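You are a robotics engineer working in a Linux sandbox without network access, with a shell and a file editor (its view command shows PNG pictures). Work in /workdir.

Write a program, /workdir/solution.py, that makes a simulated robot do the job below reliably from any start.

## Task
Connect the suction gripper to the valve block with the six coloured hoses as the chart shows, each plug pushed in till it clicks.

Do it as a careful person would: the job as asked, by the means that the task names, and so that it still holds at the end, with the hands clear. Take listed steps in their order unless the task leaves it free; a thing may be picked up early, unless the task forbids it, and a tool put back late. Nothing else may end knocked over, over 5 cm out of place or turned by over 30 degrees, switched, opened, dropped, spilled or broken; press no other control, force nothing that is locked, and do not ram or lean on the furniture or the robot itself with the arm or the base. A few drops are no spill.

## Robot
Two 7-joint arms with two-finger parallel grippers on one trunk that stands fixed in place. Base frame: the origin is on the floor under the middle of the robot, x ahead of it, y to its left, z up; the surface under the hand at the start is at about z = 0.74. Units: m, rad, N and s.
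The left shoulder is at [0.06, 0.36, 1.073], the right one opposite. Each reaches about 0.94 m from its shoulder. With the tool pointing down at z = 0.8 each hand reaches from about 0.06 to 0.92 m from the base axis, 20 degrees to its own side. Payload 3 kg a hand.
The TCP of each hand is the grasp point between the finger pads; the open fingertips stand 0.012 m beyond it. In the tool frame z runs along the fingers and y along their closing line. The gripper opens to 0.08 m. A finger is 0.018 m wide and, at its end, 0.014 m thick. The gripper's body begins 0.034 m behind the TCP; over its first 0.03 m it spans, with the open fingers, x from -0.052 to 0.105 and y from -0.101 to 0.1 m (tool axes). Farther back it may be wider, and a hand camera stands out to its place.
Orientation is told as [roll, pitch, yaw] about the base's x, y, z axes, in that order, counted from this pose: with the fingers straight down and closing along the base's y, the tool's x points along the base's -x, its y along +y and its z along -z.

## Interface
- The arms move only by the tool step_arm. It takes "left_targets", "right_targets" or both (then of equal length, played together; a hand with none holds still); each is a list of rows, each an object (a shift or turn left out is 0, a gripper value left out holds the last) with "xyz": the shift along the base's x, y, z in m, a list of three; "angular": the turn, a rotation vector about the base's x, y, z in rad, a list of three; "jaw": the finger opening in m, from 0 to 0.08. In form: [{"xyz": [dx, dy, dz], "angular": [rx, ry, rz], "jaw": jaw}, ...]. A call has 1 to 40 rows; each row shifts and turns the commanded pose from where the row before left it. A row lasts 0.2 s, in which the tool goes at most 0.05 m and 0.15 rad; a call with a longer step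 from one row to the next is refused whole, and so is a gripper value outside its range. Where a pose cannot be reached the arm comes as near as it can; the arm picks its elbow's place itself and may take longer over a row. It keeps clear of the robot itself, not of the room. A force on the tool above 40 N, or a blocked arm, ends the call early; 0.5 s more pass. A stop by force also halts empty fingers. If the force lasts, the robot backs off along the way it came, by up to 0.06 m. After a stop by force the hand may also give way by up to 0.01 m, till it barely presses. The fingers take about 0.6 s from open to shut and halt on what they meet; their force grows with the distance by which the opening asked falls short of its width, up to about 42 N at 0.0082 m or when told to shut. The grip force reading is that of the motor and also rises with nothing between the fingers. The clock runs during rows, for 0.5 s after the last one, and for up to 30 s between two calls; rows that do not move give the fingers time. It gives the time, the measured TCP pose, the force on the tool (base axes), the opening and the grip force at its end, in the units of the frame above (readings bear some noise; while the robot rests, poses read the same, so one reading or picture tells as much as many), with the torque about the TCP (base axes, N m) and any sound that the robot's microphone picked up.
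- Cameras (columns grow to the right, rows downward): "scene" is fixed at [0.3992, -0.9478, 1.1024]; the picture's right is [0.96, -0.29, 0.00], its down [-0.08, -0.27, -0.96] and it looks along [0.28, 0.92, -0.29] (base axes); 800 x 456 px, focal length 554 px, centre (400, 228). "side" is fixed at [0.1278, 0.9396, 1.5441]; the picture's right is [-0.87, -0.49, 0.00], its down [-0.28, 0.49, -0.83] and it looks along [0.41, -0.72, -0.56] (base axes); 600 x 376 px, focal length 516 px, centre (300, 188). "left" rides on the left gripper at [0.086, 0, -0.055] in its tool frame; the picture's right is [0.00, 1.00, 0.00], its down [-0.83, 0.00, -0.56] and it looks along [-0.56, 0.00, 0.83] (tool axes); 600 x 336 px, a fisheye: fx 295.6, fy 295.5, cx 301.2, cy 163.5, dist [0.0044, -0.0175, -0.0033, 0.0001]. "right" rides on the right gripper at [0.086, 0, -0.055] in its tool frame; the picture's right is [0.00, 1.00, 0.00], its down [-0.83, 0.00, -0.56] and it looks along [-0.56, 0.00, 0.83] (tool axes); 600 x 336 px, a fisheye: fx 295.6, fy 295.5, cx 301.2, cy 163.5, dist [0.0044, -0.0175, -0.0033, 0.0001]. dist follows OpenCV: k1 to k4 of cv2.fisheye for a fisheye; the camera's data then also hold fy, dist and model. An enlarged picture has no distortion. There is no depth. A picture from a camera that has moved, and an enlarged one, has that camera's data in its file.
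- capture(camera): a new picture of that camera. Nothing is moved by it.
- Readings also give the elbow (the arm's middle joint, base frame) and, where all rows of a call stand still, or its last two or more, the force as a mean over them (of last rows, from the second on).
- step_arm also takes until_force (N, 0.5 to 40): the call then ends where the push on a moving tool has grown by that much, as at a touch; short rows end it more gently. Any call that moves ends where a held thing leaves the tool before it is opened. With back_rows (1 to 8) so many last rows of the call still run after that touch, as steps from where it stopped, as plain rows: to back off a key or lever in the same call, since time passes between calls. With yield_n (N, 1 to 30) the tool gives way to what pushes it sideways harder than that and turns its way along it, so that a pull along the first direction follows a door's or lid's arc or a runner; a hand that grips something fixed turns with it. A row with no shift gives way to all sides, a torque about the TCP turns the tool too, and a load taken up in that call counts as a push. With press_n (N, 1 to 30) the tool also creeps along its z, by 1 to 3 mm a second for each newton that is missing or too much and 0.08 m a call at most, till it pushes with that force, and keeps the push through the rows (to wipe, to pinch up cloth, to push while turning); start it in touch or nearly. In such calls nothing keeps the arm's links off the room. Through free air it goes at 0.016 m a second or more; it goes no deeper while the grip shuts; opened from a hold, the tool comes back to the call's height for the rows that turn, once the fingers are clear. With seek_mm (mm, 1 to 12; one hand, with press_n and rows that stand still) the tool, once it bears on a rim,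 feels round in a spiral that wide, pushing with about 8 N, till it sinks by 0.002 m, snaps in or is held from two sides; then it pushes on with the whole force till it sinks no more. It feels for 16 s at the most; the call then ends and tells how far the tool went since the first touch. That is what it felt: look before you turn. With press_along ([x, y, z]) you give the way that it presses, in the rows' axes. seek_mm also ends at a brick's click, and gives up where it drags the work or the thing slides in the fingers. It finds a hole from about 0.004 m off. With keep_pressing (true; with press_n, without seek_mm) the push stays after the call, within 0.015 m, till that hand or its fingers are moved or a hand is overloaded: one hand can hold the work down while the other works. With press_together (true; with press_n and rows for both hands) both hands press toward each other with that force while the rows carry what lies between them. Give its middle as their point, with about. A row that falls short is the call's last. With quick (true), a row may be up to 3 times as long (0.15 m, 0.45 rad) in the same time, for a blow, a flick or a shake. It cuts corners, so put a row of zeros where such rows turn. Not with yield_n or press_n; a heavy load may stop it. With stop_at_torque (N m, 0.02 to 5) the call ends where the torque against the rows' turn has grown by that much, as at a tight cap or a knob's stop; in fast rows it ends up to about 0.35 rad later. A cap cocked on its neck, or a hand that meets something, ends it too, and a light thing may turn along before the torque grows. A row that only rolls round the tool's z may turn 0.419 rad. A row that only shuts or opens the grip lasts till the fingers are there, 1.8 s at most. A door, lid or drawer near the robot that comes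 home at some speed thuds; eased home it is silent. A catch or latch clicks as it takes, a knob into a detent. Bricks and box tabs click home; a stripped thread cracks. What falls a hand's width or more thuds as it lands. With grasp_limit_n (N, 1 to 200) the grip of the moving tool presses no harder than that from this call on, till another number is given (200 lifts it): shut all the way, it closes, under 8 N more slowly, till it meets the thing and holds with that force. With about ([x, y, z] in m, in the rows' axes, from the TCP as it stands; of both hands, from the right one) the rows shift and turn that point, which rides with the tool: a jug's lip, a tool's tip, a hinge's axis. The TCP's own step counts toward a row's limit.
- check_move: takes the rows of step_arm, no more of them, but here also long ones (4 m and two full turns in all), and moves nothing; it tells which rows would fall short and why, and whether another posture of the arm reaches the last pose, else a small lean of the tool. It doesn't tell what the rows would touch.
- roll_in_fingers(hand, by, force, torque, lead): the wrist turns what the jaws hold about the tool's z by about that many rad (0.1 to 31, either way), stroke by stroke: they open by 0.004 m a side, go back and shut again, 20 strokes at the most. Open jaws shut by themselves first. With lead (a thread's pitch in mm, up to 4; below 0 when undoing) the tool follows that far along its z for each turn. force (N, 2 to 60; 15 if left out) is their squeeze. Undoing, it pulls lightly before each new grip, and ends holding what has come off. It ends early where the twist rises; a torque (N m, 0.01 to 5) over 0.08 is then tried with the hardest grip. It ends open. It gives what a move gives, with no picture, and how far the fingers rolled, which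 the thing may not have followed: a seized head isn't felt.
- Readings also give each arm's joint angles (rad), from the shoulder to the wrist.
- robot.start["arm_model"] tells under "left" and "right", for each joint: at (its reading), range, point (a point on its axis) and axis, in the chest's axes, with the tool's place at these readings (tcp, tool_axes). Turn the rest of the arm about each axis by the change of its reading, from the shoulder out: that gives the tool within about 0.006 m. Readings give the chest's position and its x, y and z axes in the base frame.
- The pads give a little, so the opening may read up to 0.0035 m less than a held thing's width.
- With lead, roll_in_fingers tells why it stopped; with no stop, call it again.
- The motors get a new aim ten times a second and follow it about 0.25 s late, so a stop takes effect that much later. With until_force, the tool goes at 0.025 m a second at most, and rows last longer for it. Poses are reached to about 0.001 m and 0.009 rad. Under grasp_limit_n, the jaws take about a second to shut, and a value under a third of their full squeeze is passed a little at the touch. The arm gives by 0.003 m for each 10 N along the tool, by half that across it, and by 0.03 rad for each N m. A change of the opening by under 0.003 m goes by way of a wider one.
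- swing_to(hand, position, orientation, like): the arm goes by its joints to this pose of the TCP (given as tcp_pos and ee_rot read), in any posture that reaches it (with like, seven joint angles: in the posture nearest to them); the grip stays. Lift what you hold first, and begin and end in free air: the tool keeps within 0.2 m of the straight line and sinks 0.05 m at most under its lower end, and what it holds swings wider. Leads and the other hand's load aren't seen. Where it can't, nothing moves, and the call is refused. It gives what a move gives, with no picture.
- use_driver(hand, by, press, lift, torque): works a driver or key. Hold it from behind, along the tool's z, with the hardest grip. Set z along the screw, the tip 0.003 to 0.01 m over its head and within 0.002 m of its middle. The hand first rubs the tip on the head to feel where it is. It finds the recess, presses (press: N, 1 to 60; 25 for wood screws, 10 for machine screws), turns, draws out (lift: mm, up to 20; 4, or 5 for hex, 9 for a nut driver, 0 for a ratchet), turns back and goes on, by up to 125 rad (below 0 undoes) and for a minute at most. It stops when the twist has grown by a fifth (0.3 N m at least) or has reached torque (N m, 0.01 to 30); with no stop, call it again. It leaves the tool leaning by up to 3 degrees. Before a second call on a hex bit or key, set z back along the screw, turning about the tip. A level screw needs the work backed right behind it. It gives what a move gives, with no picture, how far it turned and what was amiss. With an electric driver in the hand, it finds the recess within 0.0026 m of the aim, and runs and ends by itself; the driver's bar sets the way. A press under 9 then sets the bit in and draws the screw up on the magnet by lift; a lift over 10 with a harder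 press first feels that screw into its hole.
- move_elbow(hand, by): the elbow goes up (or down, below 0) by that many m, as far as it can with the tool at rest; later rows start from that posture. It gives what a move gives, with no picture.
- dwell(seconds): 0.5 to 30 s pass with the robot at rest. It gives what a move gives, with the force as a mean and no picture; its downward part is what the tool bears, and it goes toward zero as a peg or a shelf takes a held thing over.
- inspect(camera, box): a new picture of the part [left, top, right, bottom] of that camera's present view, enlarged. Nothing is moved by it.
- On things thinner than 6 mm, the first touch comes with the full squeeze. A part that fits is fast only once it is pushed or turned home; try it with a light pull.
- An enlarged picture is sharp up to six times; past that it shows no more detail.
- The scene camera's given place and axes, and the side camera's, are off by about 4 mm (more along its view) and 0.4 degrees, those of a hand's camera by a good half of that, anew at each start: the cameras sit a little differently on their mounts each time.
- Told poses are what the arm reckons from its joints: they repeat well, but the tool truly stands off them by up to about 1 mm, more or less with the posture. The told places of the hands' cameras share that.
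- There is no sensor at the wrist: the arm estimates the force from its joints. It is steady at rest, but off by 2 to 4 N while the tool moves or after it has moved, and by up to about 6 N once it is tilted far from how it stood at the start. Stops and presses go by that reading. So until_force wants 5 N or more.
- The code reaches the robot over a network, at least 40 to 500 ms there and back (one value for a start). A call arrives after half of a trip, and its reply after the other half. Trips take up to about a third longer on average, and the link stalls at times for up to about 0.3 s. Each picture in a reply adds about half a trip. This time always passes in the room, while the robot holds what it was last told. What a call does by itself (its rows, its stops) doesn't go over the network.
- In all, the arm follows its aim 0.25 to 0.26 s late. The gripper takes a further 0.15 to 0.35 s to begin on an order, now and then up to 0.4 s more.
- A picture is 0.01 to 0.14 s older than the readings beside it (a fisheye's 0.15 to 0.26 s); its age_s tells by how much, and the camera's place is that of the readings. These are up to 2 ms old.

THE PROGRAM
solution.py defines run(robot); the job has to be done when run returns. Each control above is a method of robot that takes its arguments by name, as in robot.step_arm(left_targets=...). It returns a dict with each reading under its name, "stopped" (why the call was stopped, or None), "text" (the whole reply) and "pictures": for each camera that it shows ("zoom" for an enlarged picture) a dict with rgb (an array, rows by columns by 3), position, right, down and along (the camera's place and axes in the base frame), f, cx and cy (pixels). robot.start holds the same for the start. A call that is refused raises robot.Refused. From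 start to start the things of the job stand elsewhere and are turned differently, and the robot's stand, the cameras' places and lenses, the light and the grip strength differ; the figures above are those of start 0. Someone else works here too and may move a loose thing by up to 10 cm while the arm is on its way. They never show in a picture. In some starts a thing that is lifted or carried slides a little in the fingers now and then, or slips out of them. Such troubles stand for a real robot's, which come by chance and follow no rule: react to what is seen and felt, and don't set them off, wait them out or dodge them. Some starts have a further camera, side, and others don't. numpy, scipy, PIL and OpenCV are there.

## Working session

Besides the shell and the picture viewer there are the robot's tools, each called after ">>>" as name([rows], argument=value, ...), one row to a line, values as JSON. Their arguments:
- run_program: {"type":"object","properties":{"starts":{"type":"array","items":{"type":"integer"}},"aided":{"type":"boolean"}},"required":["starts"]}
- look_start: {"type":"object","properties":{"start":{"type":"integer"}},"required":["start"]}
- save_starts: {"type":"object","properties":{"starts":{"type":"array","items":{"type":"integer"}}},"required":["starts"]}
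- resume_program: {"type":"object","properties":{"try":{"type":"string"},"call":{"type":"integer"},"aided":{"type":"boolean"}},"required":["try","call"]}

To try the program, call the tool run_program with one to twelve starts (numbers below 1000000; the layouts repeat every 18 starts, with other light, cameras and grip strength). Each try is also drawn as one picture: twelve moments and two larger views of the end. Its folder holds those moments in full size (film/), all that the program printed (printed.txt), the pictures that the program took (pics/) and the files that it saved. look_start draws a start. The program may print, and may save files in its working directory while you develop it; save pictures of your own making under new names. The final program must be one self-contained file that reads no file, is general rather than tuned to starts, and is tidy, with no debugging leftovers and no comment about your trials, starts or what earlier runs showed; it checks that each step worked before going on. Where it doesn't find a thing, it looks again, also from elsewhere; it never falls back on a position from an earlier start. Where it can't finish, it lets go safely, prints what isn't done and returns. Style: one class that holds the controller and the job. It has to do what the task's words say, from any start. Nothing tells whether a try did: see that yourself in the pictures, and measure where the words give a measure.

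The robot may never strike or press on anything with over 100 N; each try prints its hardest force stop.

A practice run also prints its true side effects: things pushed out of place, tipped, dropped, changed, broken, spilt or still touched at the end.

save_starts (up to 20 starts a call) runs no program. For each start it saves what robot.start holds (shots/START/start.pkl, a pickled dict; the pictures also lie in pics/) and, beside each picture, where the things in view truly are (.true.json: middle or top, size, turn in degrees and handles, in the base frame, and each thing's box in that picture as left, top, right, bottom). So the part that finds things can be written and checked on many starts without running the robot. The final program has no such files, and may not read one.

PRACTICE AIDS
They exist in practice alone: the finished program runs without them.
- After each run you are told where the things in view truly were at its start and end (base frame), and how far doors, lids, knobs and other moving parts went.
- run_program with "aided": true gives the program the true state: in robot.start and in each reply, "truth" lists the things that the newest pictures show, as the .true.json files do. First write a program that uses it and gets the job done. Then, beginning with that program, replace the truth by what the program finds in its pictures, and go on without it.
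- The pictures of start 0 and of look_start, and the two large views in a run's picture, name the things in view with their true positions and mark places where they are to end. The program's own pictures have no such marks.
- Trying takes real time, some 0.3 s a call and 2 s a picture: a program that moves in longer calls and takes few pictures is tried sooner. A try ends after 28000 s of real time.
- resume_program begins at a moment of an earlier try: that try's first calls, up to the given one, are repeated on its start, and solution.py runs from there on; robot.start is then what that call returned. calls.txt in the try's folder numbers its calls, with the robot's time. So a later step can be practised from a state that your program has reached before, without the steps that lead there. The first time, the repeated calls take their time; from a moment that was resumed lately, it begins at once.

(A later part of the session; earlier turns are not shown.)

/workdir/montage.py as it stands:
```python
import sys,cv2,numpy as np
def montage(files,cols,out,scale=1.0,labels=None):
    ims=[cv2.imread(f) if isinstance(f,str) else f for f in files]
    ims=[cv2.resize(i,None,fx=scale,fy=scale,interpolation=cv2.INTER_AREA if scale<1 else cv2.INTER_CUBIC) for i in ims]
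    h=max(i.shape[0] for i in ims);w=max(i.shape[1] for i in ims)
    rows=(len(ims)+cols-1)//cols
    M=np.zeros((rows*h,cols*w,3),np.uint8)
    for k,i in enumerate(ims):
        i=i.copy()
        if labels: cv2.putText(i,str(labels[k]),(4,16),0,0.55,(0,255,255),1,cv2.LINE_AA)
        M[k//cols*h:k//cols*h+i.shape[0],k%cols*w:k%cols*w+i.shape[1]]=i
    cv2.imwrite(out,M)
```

View /workdir/v/right2.png

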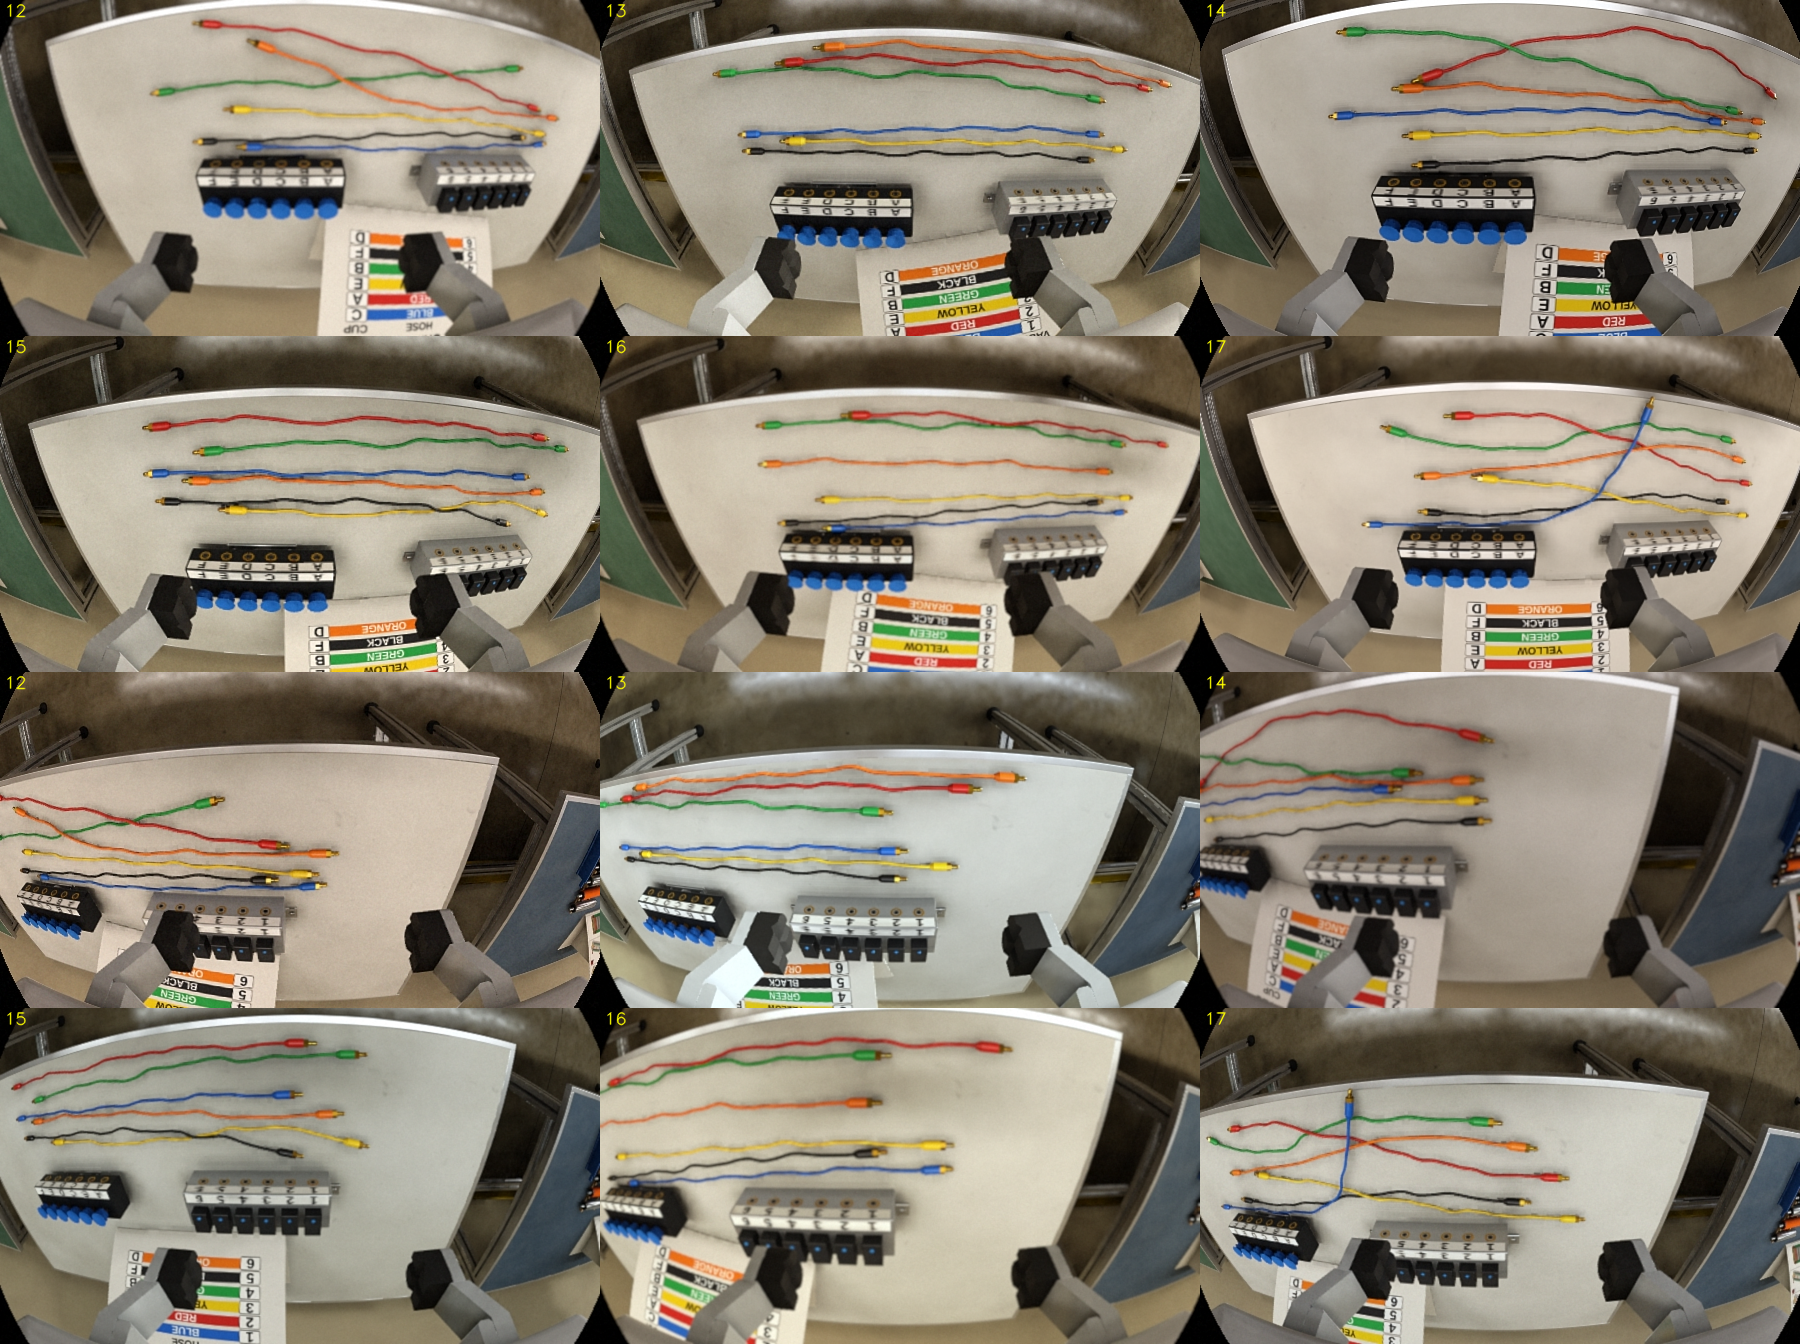

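View /workdir/v/scene6.png

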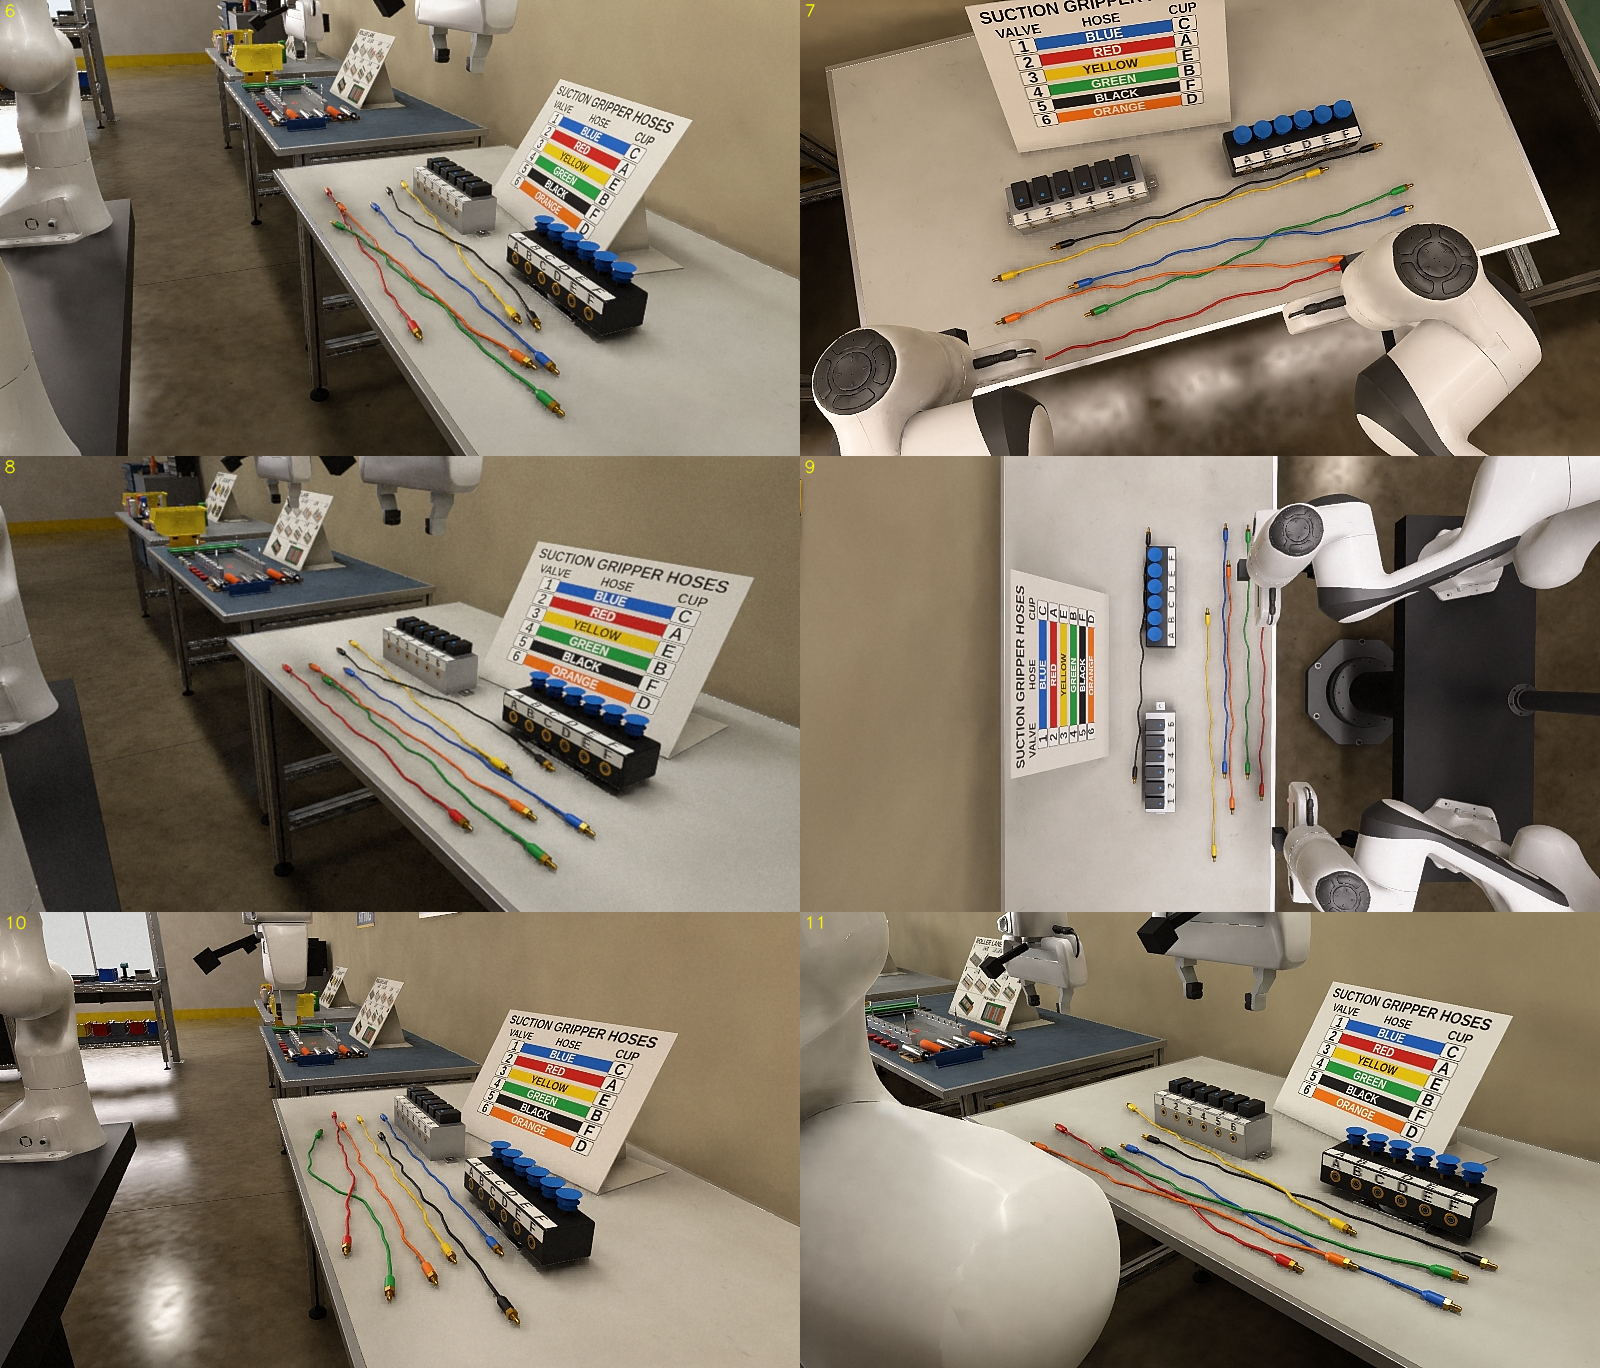

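```bash
cd /workdir; cat > solution.py <<'E'
import numpy as np, time, pickle, os
from scipy.spatial.transform import Rotation as Rot
R0=np.diag([-1.,1,-1])
def run(robot):
    S={'r':robot.start}
    print(os.getcwd(), os.listdir('.'))
    def pose(h):
        r=S['r']; return np.array(r[h+'_tcp_pos']), Rot.from_euler('xyz',r[h+'_ee_rot']).as_matrix()@R0
    def move(**tg):
        n=1; d={}
        for h,(p,e) in tg.items():
            p0,Ra=pose(h); R=Rot.from_euler('xyz',e).as_matrix()@R0
            dp=np.array(p)-p0; w=Rot.from_matrix(R@Ra.T).as_rotvec()
            n=max(n,int(np.ceil(max(np.linalg.norm(dp)/0.04,np.linalg.norm(w)/0.12)))); d[h]=dp,w
        t=time.time()
        r=robot.step_arm(**{h+'_targets':[{'xyz':list(dp/n),'angular':list(w/n)}]*n for h,(dp,w) in d.items()})
        S['r']=r
        print('wall',time.time()-t, list(r.keys()), list(r['pictures']))
        print(r['text'])
    def cap(c):
        t=time.time(); r=robot.capture(camera=c); print('cap',time.time()-t,r['text']); return r
    move(left=([0.70,0.2,0.90],[0,0,0]), right=([0.70,-0.22,0.90],[0,0,0]))
    cap('left');cap('right')
    move(left=([0.71,0.2,0.82],[0,-0.3,0]), right=([0.71,-0.22,0.82],[0,-0.3,0]))
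    cap('left');cap('right')
    t=time.time()
    r=robot.inspect(camera='left',box=[200,100,400,212]); print(time.time()-t,r['text'],{k:(v if k!='rgb' else v.shape) for k,v in r['pictures']['zoom'].items()})
    r=robot.inspect(camera='right',box=[200,100,400,212])
    r=robot.inspect(camera='scene',box=[200,50,600,350])
    move(left=([0.74,0.196,0.80],[0,0,0]), right=([0.73,-0.40,0.80],[0,0,0]))
    cap('left');cap('right')
    r=robot.inspect(camera='left',box=[200,140,400,252])
    r=robot.inspect(camera='right',box=[200,140,400,252])
    r=robot.inspect(camera='scene',box=[300,100,700,400])
    r=robot.check_move(left_targets=[{'xyz':[0.1,0,0]},{'xyz':[0.05,0,0]},{'xyz':[0.05,0,0]}]); print(r)
E
```

```text
(no output)
```

>>> run_program(starts=[0], aided=true)

```text
start 0: the program ran to its end; ended at 8 s after 16 calls; force stops 0; side effects: none; picture: runs/002_start0/film.png
truly, at the start (base frame, m): blue hose middle [0.671, -0.115, 0.743]; blue hose plug middle [0.652, 0.196, 0.747], turned -176.0 degrees; blue hose plug middle [0.692, -0.426, 0.747], turned -170.0 degrees; red hose middle [0.569, 0.025, 0.743]; red hose plug middle [0.572, 0.337, 0.747], turned 179.0 degrees; red hose plug middle [0.566, -0.286, 0.747], turned 179.0 degrees; yellow hose middle [0.693, -0.051, 0.743]; yellow hose plug middle [0.685, 0.261, 0.747], turned -179.0 degrees; yellow hose plug middle [0.72, -0.361, 0.747], turned -170.0 degrees; green hose middle [0.615, -0.155, 0.744]; green hose plug middle [0.602, 0.156, 0.747], turned -177.0 degrees; green hose plug middle [0.623, -0.466, 0.747], turned -178.0 degrees; black hose middle [0.735, -0.095, 0.743]; black hose plug middle [0.74, 0.217, 0.747], turned 179.0 degrees; black hose plug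 middle [0.73, -0.406, 0.747], turned 179.0 degrees; orange hose middle [0.631, 0.024, 0.743]
truly, at the end (base frame, m): blue hose middle [0.671, -0.115, 0.743]; blue hose plug middle [0.652, 0.196, 0.747], turned -176.0 degrees; blue hose plug middle [0.692, -0.426, 0.747], turned -170.0 degrees; red hose middle [0.569, 0.025, 0.743]; red hose plug middle [0.572, 0.337, 0.747], turned 179.0 degrees; red hose plug middle [0.566, -0.286, 0.747], turned 179.0 degrees; yellow hose middle [0.693, -0.051, 0.743]; yellow hose plug middle [0.685, 0.261, 0.747], turned -179.0 degrees; yellow hose plug middle [0.72, -0.361, 0.747], turned -170.0 degrees; green hose middle [0.615, -0.155, 0.744]; green hose plug middle [0.602, 0.156, 0.747], turned -177.0 degrees; green hose plug middle [0.623, -0.466, 0.747], turned -178.0 degrees; black hose middle [0.735, -0.095, 0.743]; black hose plug middle [0.74, 0.217, 0.747], turned 179.0 degrees; black hose plug middle [0.73, -0.406, 0.747], turned 179.0 degrees; orange hose middle [0.631, 0.024, 0.743]
, 0.747], [0.689, -0.404, 0.747], [0.654, 0.175, 0.747], [0.654, 0.175, 0.747]], 'top_z': 0.747}, {'name': 'blue hose plug', 'centre': [0.652, 0.196, 0.747], 'size': [0.014, 0.014, 0.047], 'yaw': -176.0, 'tilt': 90, 'foot_top_z': [0.74, 0.754]}, {'name': 'blue hose plug', 'centre': [0.692, -0.426, 0.747], 'size': [0.014, 0.014, 0.047], 'yaw': -170.0, 'tilt': 90, 'foot_top_z': [0.74, 0.754]}, {'name': 'red hose', 'centre': [0.569, 0.025, 0.743], 'corners': [[0.566, -0.265, 0.747], [0.566, -0.265, 0.747], [0.572, 0.315, 0.747], [0.572, 0.315, 0.747]], 'top_z': 0.747}, {'name': 'red hose plug', 'centre': [0.572, 0.337, 0.747], 'size': [0.014, 0.014, 0.047], 'yaw': 179.0, 'tilt': 90, 'foot_top_z': [0.74, 0.754]}, {'name': 'red hose plug',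 'centre': [0.566, -0.286, 0.747], 'size': [0.014, 0.014, 0.047], 'yaw': 179.0, 'tilt': 90, 'foot_top_z': [0.74, 0.754]}, {'name': 'yellow hose', 'centre': [0.693, -0.051, 0.743], 'corners': [[0.716, -0.34, 0.747], [0.716, -0.34, 0.747], [0.685, 0.239, 0.747], [0.685, 0.239, 0.747]], 'top_z': 0.747}, {'name': 'yellow hose plug', 'centre': [0.685, 0.261, 0.747], 'size': [0.014, 0.014, 0.047], 'yaw': -179.0, 'tilt': 90, 'foot_top_z': [0.74, 0.754]}, {'name': 'yellow hose plug', 'centre': [0.72, -0.361, 0.747], 'size': [0.014, 0.014, 0.047], 'yaw': -170.0, 'tilt': 90, 'foot_top_z': [0.74, 0.754]}, {'name': 'green hose', 'centre': [0.615, -0.155, 0.744], 'corners': [[0.622, -0.445, 0.746], [0.622, -0.445, 0.746], [0.603, 0.134, 0.746], [0.603, 0.134, 0.746]], 'top_z': 0.748}, {'name': 'green hose plug', 'centre': [0.602, 0.156, 0.747], 'size': [0.014, 0.014, 0.047], 'yaw': -177.0, 'tilt': 90, 'foot_top_z': [0.739, 0.755]}, {'name': 'green hose plug', 'centre': [0.623, -0.466, 0.747], 'size': [0.014, 0.014, 0.047], 'yaw': -178.0, 'tilt': 90, 'foot_top_z': [0.739, 0.755]}, {'name': 'black hose', 'centre': [0.735, -0.095, 0.743], 'corners': [[0.731, -0.385, 0.747], [0.731, -0.385, 0.747], [0.74, 0.196, 0.747], [0.74, 0.196, 0.747]], 'top_z': 0.747}, {'name': 'black hose plug', 'centre': [0.74, 0.217, 0.747], 'size': [0.014, 0.014, 0.047], 'yaw': 179.0, 'tilt': 90, 'foot_top_z': [0.74, 0.754]}, {'name': 'black hose plug', 'centre': [0.73, -0.406, 0.747], 'size': [0.014, 0.014, 0.047], 'yaw': 179.0, 'tilt': 90, 'foot_top_z': [0.74, 0.754]}, {'name': 'orange hose', 'centre': [0.631, 0.024, 0.743], 'corners': [[0.598, -0.263, 0.747], [0.647, 0.313, 0.747], [0.647, 0.313, 0.747], [0.598, -0.263, 0.747]], 'top_z': 0.747}], 'pictures': {}}
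```

```bash
cd /workdir; ls runs/002_start0 runs/002_start0/pics; cut -c1-330 runs/002_start0/printed.txt | head -75; cat runs/002_start0/calls.txt | cut -c1-200
```

```text
runs/002_start0:
calls.txt
film
film.png
pics
printed.txt
solution.py

runs/002_start0/pics:
000_left.json
000_left.png
000_right.json
000_right.png
000_scene.json
000_scene.png
000_side.json
000_side.png
002_left.json
002_left.png
003_right.json
003_right.png
005_left.json
005_left.png
006_right.json
006_right.png
007_zoom.json
007_zoom.png
008_zoom.json
008_zoom.png
009_zoom.json
009_zoom.png
012_left.json
012_left.png
013_right.json
013_right.png
014_zoom.json
014_zoom.png
015_zoom.json
015_zoom.png
016_zoom.json
016_zoom.png
/workdir/runs/002_start0 ['.link', 'solution.py', 'printed.txt', 'pics']
wall 2.2912893295288086 ['stopped', 'text', 'clock', 'left_tcp_pos', 'left_ee_rot', 'left_force', 'left_ft_torque', 'left_width', 'left_grip_force', 'left_joint angles', 'left_elbow', 'right_tcp_pos', 'right_ee_rot', 'right_force', 'right_ft_torque', 'right_width', 'right_grip_force', 'right_joint angles', 'right_elbow', "left j
clock: 2.2
left_tcp_pos: [0.7, 0.1993, 0.9001]
left_ee_rot: [0.0, 0.002, 0.0]
left_force: [0.9, -0.3, -0.7]
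left_ft_torque: [-0.02, 0.18, -0.06]
left_width: 0.0801
left_grip_force: 0.1
left_joint angles: [0.155, 0.538, 0.101, 1.768, -0.07, 0.841, 0.29]
left_elbow: [0.2881, 0.3158, 1.302]
right_tcp_pos: [0.7002, -0.2198, 0.9001]
right_ee_rot: [0.0, 0.002, 0.002]
right_force: [-1.4, -0.8, 0.2]
right_ft_torque: [-0.02, -0.37, 0.05]
right_width: 0.0801
right_grip_force: 0.0
right_joint angles: [0.19, 0.524, 0.028, 1.789, -0.017, 0.833, 0.225]
right_elbow: [0.2852, -0.3139, 1.3049]
left joints allow a turn about the tool's z of: [4.363, -2.269]
right joints allow a turn about the tool's z of: [2.269, -4.363]
chest position: [-0.0002, -0.0, 1.073]
chest axes: [[1.0, 0.0, 0.0003], [0.0, 1.0, 0.0], [-0.0003, 0.0, 1.0]]
cap 2.0532755851745605 taken
cap 1.7695655822753906 taken
wall 1.279529333114624 ['stopped', 'text', 'clock', 'left_tcp_pos', 'left_ee_rot', 'left_force', 'left_ft_torque', 'left_width', 'left_grip_force', 'left_joint angles', 'left_elbow', 'right_tcp_pos', 'right_ee_rot', 'right_force', 'right_ft_torque', 'right_width', 'right_grip_force', 'right_joint angles', 'right_elbow', "left jo
clock: 3.9
left_tcp_pos: [0.7103, 0.2, 0.82]
left_ee_rot: [-0.002, -0.3, 0.0]
left_force: [1.5, 1.7, 0.6]
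left_ft_torque: [-0.47, 0.35, -0.1]
left_width: 0.0801
left_grip_force: 0.0
left_joint angles: [0.253, 0.641, -0.021, 1.948, -0.209, 0.265, 0.433]
left_elbow: [0.307, 0.298, 1.2772]
right_tcp_pos: [0.7102, -0.2204, 0.8199]
right_ee_rot: [0.0, -0.3, -0.002]
right_force: [-0.7, -1.4, -0.7]
right_ft_torque: [0.12, -0.26, 0.01]
right_width: 0.0801
right_grip_force: 0.1
right_joint angles: [0.271, 0.632, -0.063, 1.97, -0.12, 0.25, 0.339]
right_elbow: [0.305, -0.297, 1.28]
left joints allow a turn about the tool's z of: [4.712, -2.443]
right joints allow a turn about the tool's z of: [2.443, -4.538]
chest position: [0.0003, -0.0, 1.073]
chest axes: [[1.0, 0.0, -0.0002], [0.0, 1.0, 0.0], [0.0002, 0.0, 1.0]]
cap 1.7652080059051514 taken
cap 1.6107757091522217 taken
1.5489935874938965 2.84 times; it has an f, cx and cy of its own {'position': array([0.6129, 0.2002, 0.8463]), 'right': array([ 0.0014,  1.    , -0.0013]), 'down': array([6.230e-01, 1.000e-04, 7.822e-01]), 'along': array([ 0.7822, -0.0019, -0.623 ]), 'f': 838.8, 'cx': 303.8, 'cy': 322.9, 'age_s': 0.23, 'rgb': (600, 600, 3)}
wall 2.0723683834075928 ['stopped', 'text', 'clock', 'left_tcp_pos', 'left_ee_rot', 'left_force', 'left_ft_torque', 'left_width', 'left_grip_force', 'left_joint angles', 'left_elbow', 'right_tcp_pos', 'right_ee_rot', 'right_force', 'right_ft_torque', 'right_width', 'right_grip_force', 'right_joint angles', 'right_elbow', "left j
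clock: 6.9
left_tcp_pos: [0.7394, 0.196, 0.8]
left_ee_rot: [0.0, -0.005, -0.003]
left_force: [1.6, 0.5, -0.1]
left_ft_torque: [-0.29, 0.25, -0.15]
left_width: 0.0801
left_grip_force: 0.0
left_joint angles: [0.159, 0.819, 0.093, 1.571, -0.099, 0.754, 0.29]
left_elbow: [0.3421, 0.3069, 1.229]
right_tcp_pos: [0.7303, -0.3987, 0.7994]
right_ee_rot: [0.0, 0.0, 0.004]
right_force: [-0.2, -1.0, 0.4]
right_ft_torque: [0.18, -0.13, -0.01]
right_width: 0.0801
right_grip_force: 0.0
right_joint angles: [-0.087, 0.745, 0.033, 1.705, -0.037, 0.691, -0.04]
right_elbow: [0.3338, -0.3812, 1.249]
left joints allow a turn about the tool's z of: [4.363, -2.269]
right joints allow a turn about the tool's z of: [2.618, -4.014]
chest position: [0.0001, -0.0, 1.073]
chest axes: [[1.0, 0.0, 0.0], [0.0, 1.0, 0.0], [0.0, 0.0, 1.0]]
cap 2.199364423751831 taken
cap 1.46610689163208 taken
{'stopped': None, 'text': 'left hand would fall short: row 2, 3 (row 2: the arm is stretched; short by 0.043 m and 0.0 rad; no clear posture reaches the last pose from here)', 'left hand would fall short': 'row 2, 3 (row 2: the arm is stretched; short by 0.043 m and 0.0 rad; no clear posture reaches the last pose from here)', 't
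1 2.2 s step_arm
2 2.3 s capture
3 2.5 s capture
4 3.9 s step_arm
5 3.9 s capture
6 4.1 s capture
7 4.2 s inspect
8 4.4 s inspect
9 4.5 s inspect
10 6.9 s step_arm
11 7.0 s capture
12 7.2 s capture
13 7.3 s inspect
14 7.6 s inspect
15 7.7 s inspect
16 7.8 s check_move
```

```bash
cd /workdir; python3 -c "
from montage import *
d='runs/002_start0/pics/'
montage([d+f+'.png' for f in ['002_left','003_right','005_left','006_right','012_left','013_right']],2,'v/a.png',scale=1.3)
montage([d+f+'_zoom.png' for f in ['007','008','009','014','015','016']],3,'v/b.png')
"; cat runs/002_start0/pics/*zoom.json
```

```text
{"position": [0.6129, 0.2002, 0.8463], "right": [0.0014, 1.0, -0.0013], "down": [0.623, 0.0001, 0.7822], "along": [0.7822, -0.0019, -0.623], "f": 838.8, "cx": 303.8, "cy": 322.9, "age_s": 0.23}{"position": [0.6128, -0.2203, 0.8468], "right": [0.0019, 1.0, 0.0001], "down": [0.6237, -0.0012, 0.7817], "along": [0.7816, -0.0014, -0.6237], "f": 838.8, "cx": 303.8, "cy": 322.9, "age_s": 0.173}{"position": [0.3992, -0.9478, 1.1024], "right": [0.9571, -0.2898, 0.0], "down": [-0.0828, -0.2732, -0.9584], "along": [0.2778, 0.9172, -0.2855], "f": 842.8, "cx": 400.0, "cy": 270.6, "age_s": 0.108}{"position": [0.6541, 0.1964, 0.8539], "right": [0.0034, 1.0, 0.0004], "down": [0.8244, -0.0029, 0.566], "along": [0.566, -0.0016, -0.8244], "f": 825.4, "cx": 303.7, "cy": 201.2, "age_s": 0.216}{"position": [0.6453, -0.3994, 0.8543], "right": [-0.0032, 1.0, 0.0003], "down": [0.8267, 0.0025, 0.5626], "along": [0.5626, 0.002, -0.8267], "f": 825.4, "cx": 303.7, "cy": 201.2, "age_s": 0.206}{"position": [0.3992, -0.9478, 1.1024], "right": [0.9571, -0.2898, 0.0], "down": [-0.0828, -0.2732, -0.9584], "along": [0.2778, 0.9172, -0.2855], "f": 842.8, "cx": 248.0, "cy": 194.6, "age_s": 0.107}
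```

View /workdir/v/a.png

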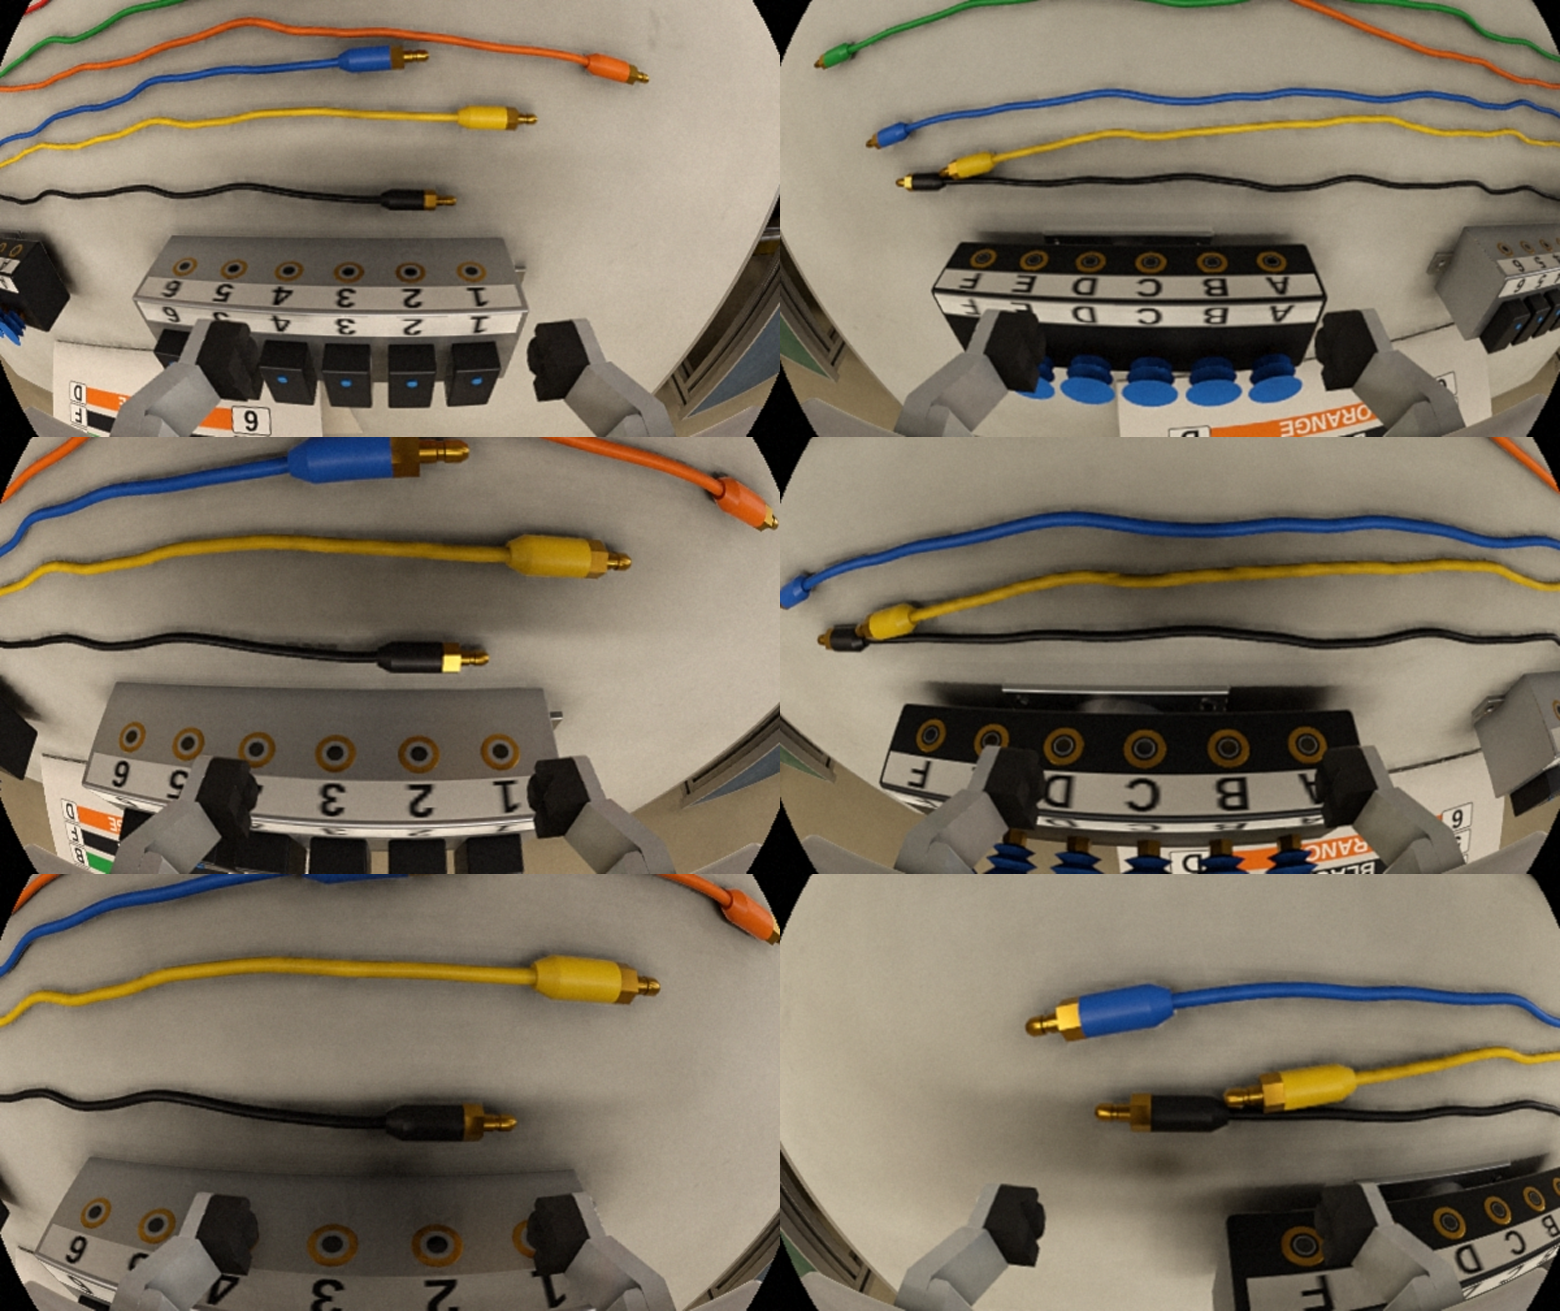

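View /workdir/v/b.png

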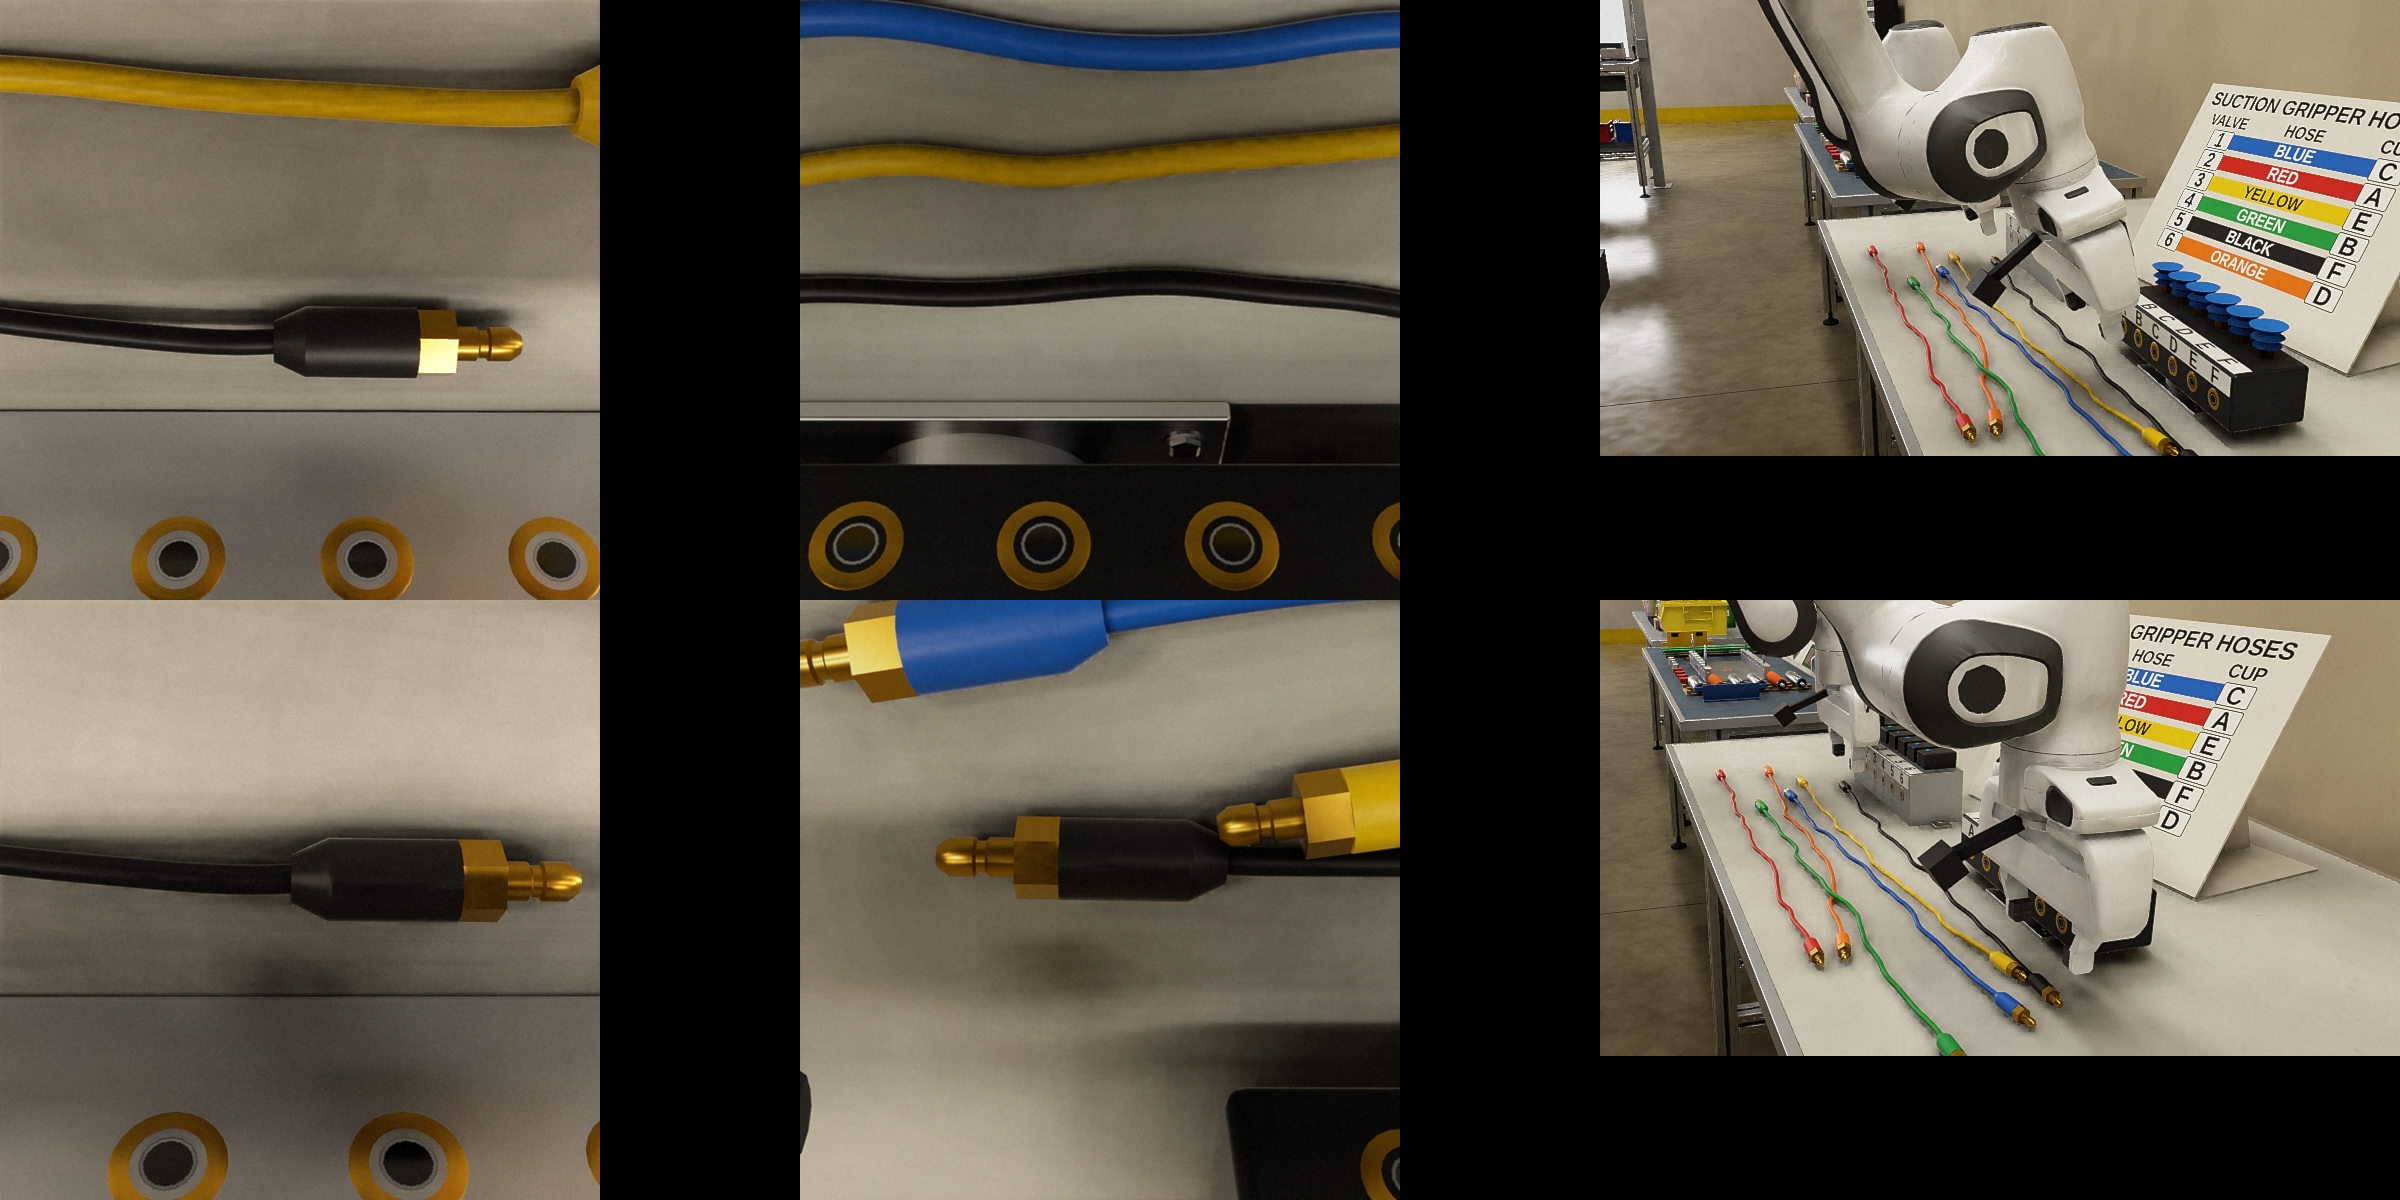

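```bash
cd /workdir; cat > dev.py <<'E'
import json,cv2,numpy as np
def load(path):
    p=json.load(open(path+'.json'))
    for k in('position','right','down','along','dist'):
        if k in p:p[k]=np.array(p[k])
    p['rgb']=cv2.imread(path+'.png')[:,:,::-1].copy()
    return p
def axes(p):
    M=np.array([p['right'],p['down'],p['along']]); u,_,v=np.linalg.svd(M); return u@v
def ray(p,uv):
    uv=np.asarray(uv,float)
    x=(uv[...,0]-p['cx'])/p['f']; y=(uv[...,1]-p['cy'])/p.get('fy',p['f'])
    if p.get('model')=='fisheye':
        r=np.hypot(x,y)+1e-12; t=r.copy(); k=p['dist']
        for _ in range(8): t=r/(1+k[0]*t**2+k[1]*t**4+k[2]*t**6+k[3]*t**8)
        d=np.stack([x/r*np.sin(t),y/r*np.sin(t),np.cos(t)],-1)
    else:
        d=np.stack([x,y,np.ones_like(x)],-1); d/=np.linalg.norm(d,axis=-1,keepdims=True)
    return d@axes(p)
def tri(*obs):
    A=np.zeros((3,3));b=np.zeros(3)
    for p,uv in obs:
        d=ray(p,uv);M=np.eye(3)-np.outer(d,d);A+=M;b+=M@p['position']
    X=np.linalg.solve(A,b)
    return X.round(4),[round(1e3*np.linalg.norm(np.cross(X-p['position'],ray(p,uv))),2) for p,uv in obs]
def hit(p,uv,ax,val):
    d=ray(p,uv);return (p['position']+d*(val-p['position'][ax])/d[ax]).round(4)
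E
python3 - <<'E'
from dev import *
d='runs/002_start0/pics/'
L=[load(d+n) for n in('002_left','005_left','012_left')]
R=[load(d+n) for n in('003_right','006_right','013_right')]
Z={n:load(d+n+'_zoom') for n in('007','008','014','015')}
s=1.3
def a(x,y,c,r): return ((x-780*c)/s,(y-437*r)/s)
for name,o in dict(v1=[(471,271),(499,750),(530,1239)],v2=[(410,271),(419,753),(437,1244)],v3=[(349,271),(335,753),(332,1244)],v5=[(233,268),(188,743),(157,1224)],v6=[(184,266),(132,736),(95,1211)]).items():
    print(name,tri(*[(L[i],a(*o[i],0,i)) for i in range(3)]))
for name,o in dict(A=[(1271,260),(1308,744)],B=[(1212,261),(1228,747)],C=[(1150,261),(1145,748)],D=[(1091,261),(1063,746),(1449,1222)],F=[(984,258),(931,735),(1303,1246)]).items():
    print(name,tri(*[(R[i],a(*o[i],1,i)) for i in range(len(o))]))
print('zoom v3',tri((Z['007'],(178,559)),(Z['014'],(168,563))),'v2',tri((Z['007'],(366,559)),(Z['014'],(408,563))))
print('black tip',tri((Z['007'],(522,344)),(Z['014'],(582,283))))
for n,u in dict(tip=(582,283),hexfront=(508,281),hexback=(463,280),cone=(328,279),back=(291,279),top=(400,238),bot=(400,321),niptop=(550,264),nipbot=(550,301),hose1=(250,263),hose2=(250,293)).items(): print(n,hit(Z['014'],u,2,0.747))
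print('valve base',hit(Z['014'],(300,395),2,0.74),hit(Z['007'],(300,411),2,0.74))
X=0.781
for n,u in dict(l=(132,560),r=(225,560),hl=(160,559),hr=(197,559)).items(): print(n,hit(Z['007'],u,0,X))
for n,u in dict(labbot=(349,284),edge=(349,308),c1=(528,311),c2=(135,297)).items(): print(n,hit(L[0],a(*u,0,0),0,X))
for n,u in dict(bot=(1150,243),labbot=(1150,276),edge=(1150,301),c1=(1326,295),c2=(933,290)).items(): print(n,hit(R[0],a(*u,1,0),0,X))
S=load('shots/0/pics/000_scene')
print('cup A',tri((R[0],a(1275,388,1,0)),(S,(510,226))))
print('sol 1',tri((L[0],a(476,381,0,0)),(S,(426,183))))
E
```

```text
v1 (array([0.782 , 0.2512, 0.7743]), [np.float64(0.58), np.float64(0.88), np.float64(0.47)])
v2 (array([0.7801, 0.2123, 0.7753]), [np.float64(1.24), np.float64(0.53), np.float64(0.74)])
v3 (array([0.7805, 0.173 , 0.7752]), [np.float64(0.53), np.float64(0.28), np.float64(0.26)])
v5 (array([0.7817, 0.0932, 0.774 ]), [np.float64(0.5), np.float64(0.47), np.float64(0.29)])
v6 (array([0.7817, 0.0534, 0.774 ]), [np.float64(0.23), np.float64(0.61), np.float64(0.59)])
A (array([ 0.7719, -0.1572,  0.7764]), [np.float64(0.32), np.float64(0.32)])
B (array([ 0.7726, -0.195 ,  0.7757]), [np.float64(0.02), np.float64(0.02)])
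C (array([ 0.7722, -0.233 ,  0.7761]), [np.float64(0.46), np.float64(0.46)])
D (array([ 0.773 , -0.2707,  0.7763]), [np.float64(0.3), np.float64(0.27), np.float64(0.53)])
F (array([ 0.774 , -0.3468,  0.7756]), [np.float64(0.5), np.float64(0.33), np.float64(0.81)])
zoom v3 (array([0.7779, 0.174 , 0.7769]), [np.float64(0.01), np.float64(0.01)]) v2 (array([0.7782, 0.2128, 0.7768]), [np.float64(0.12), np.float64(0.12)])
black tip (array([0.7444, 0.2429, 0.747 ]), [np.float64(0.17), np.float64(0.17)])
tip [0.7444 0.2431 0.747 ]
hexfront [0.7439 0.2305 0.747 ]
hexback [0.7437 0.2229 0.747 ]
cone [0.7434 0.2002 0.747 ]
back [0.7433 0.194  0.747 ]
top [0.7348 0.2118 0.747 ]
bot [0.7529 0.2129 0.747 ]
niptop [0.7403 0.237  0.747 ]
nipbot [0.7484 0.2383 0.747 ]
hose1 [0.7399 0.1873 0.747 ]
hose2 [0.7464 0.187  0.747 ]
valve base [0.7792 0.1953 0.74  ] [0.7795 0.1989 0.74  ]
l [0.781  0.1639 0.7758]
r [0.781  0.1834 0.7758]
hl [0.781  0.1698 0.7756]
hr [0.781  0.1775 0.7756]
labbot [0.781  0.1734 0.7864]
edge [0.781  0.175  0.8062]
c1 [0.781  0.2793 0.8116]
c2 [0.781  0.0277 0.809 ]
bot [ 0.781  -0.235   0.7473]
labbot [ 0.781  -0.2336  0.7803]
edge [ 0.781  -0.2327  0.8016]
c1 [ 0.781  -0.1249  0.8005]
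c2 [ 0.781  -0.3797  0.8021]
cup A (array([ 0.8282, -0.1558,  0.8399]), [np.float64(3.4), np.float64(3.4)])
sol 1 (array([0.8253, 0.2518, 0.8321]), [np.float64(1.42), np.float64(1.42)])
```

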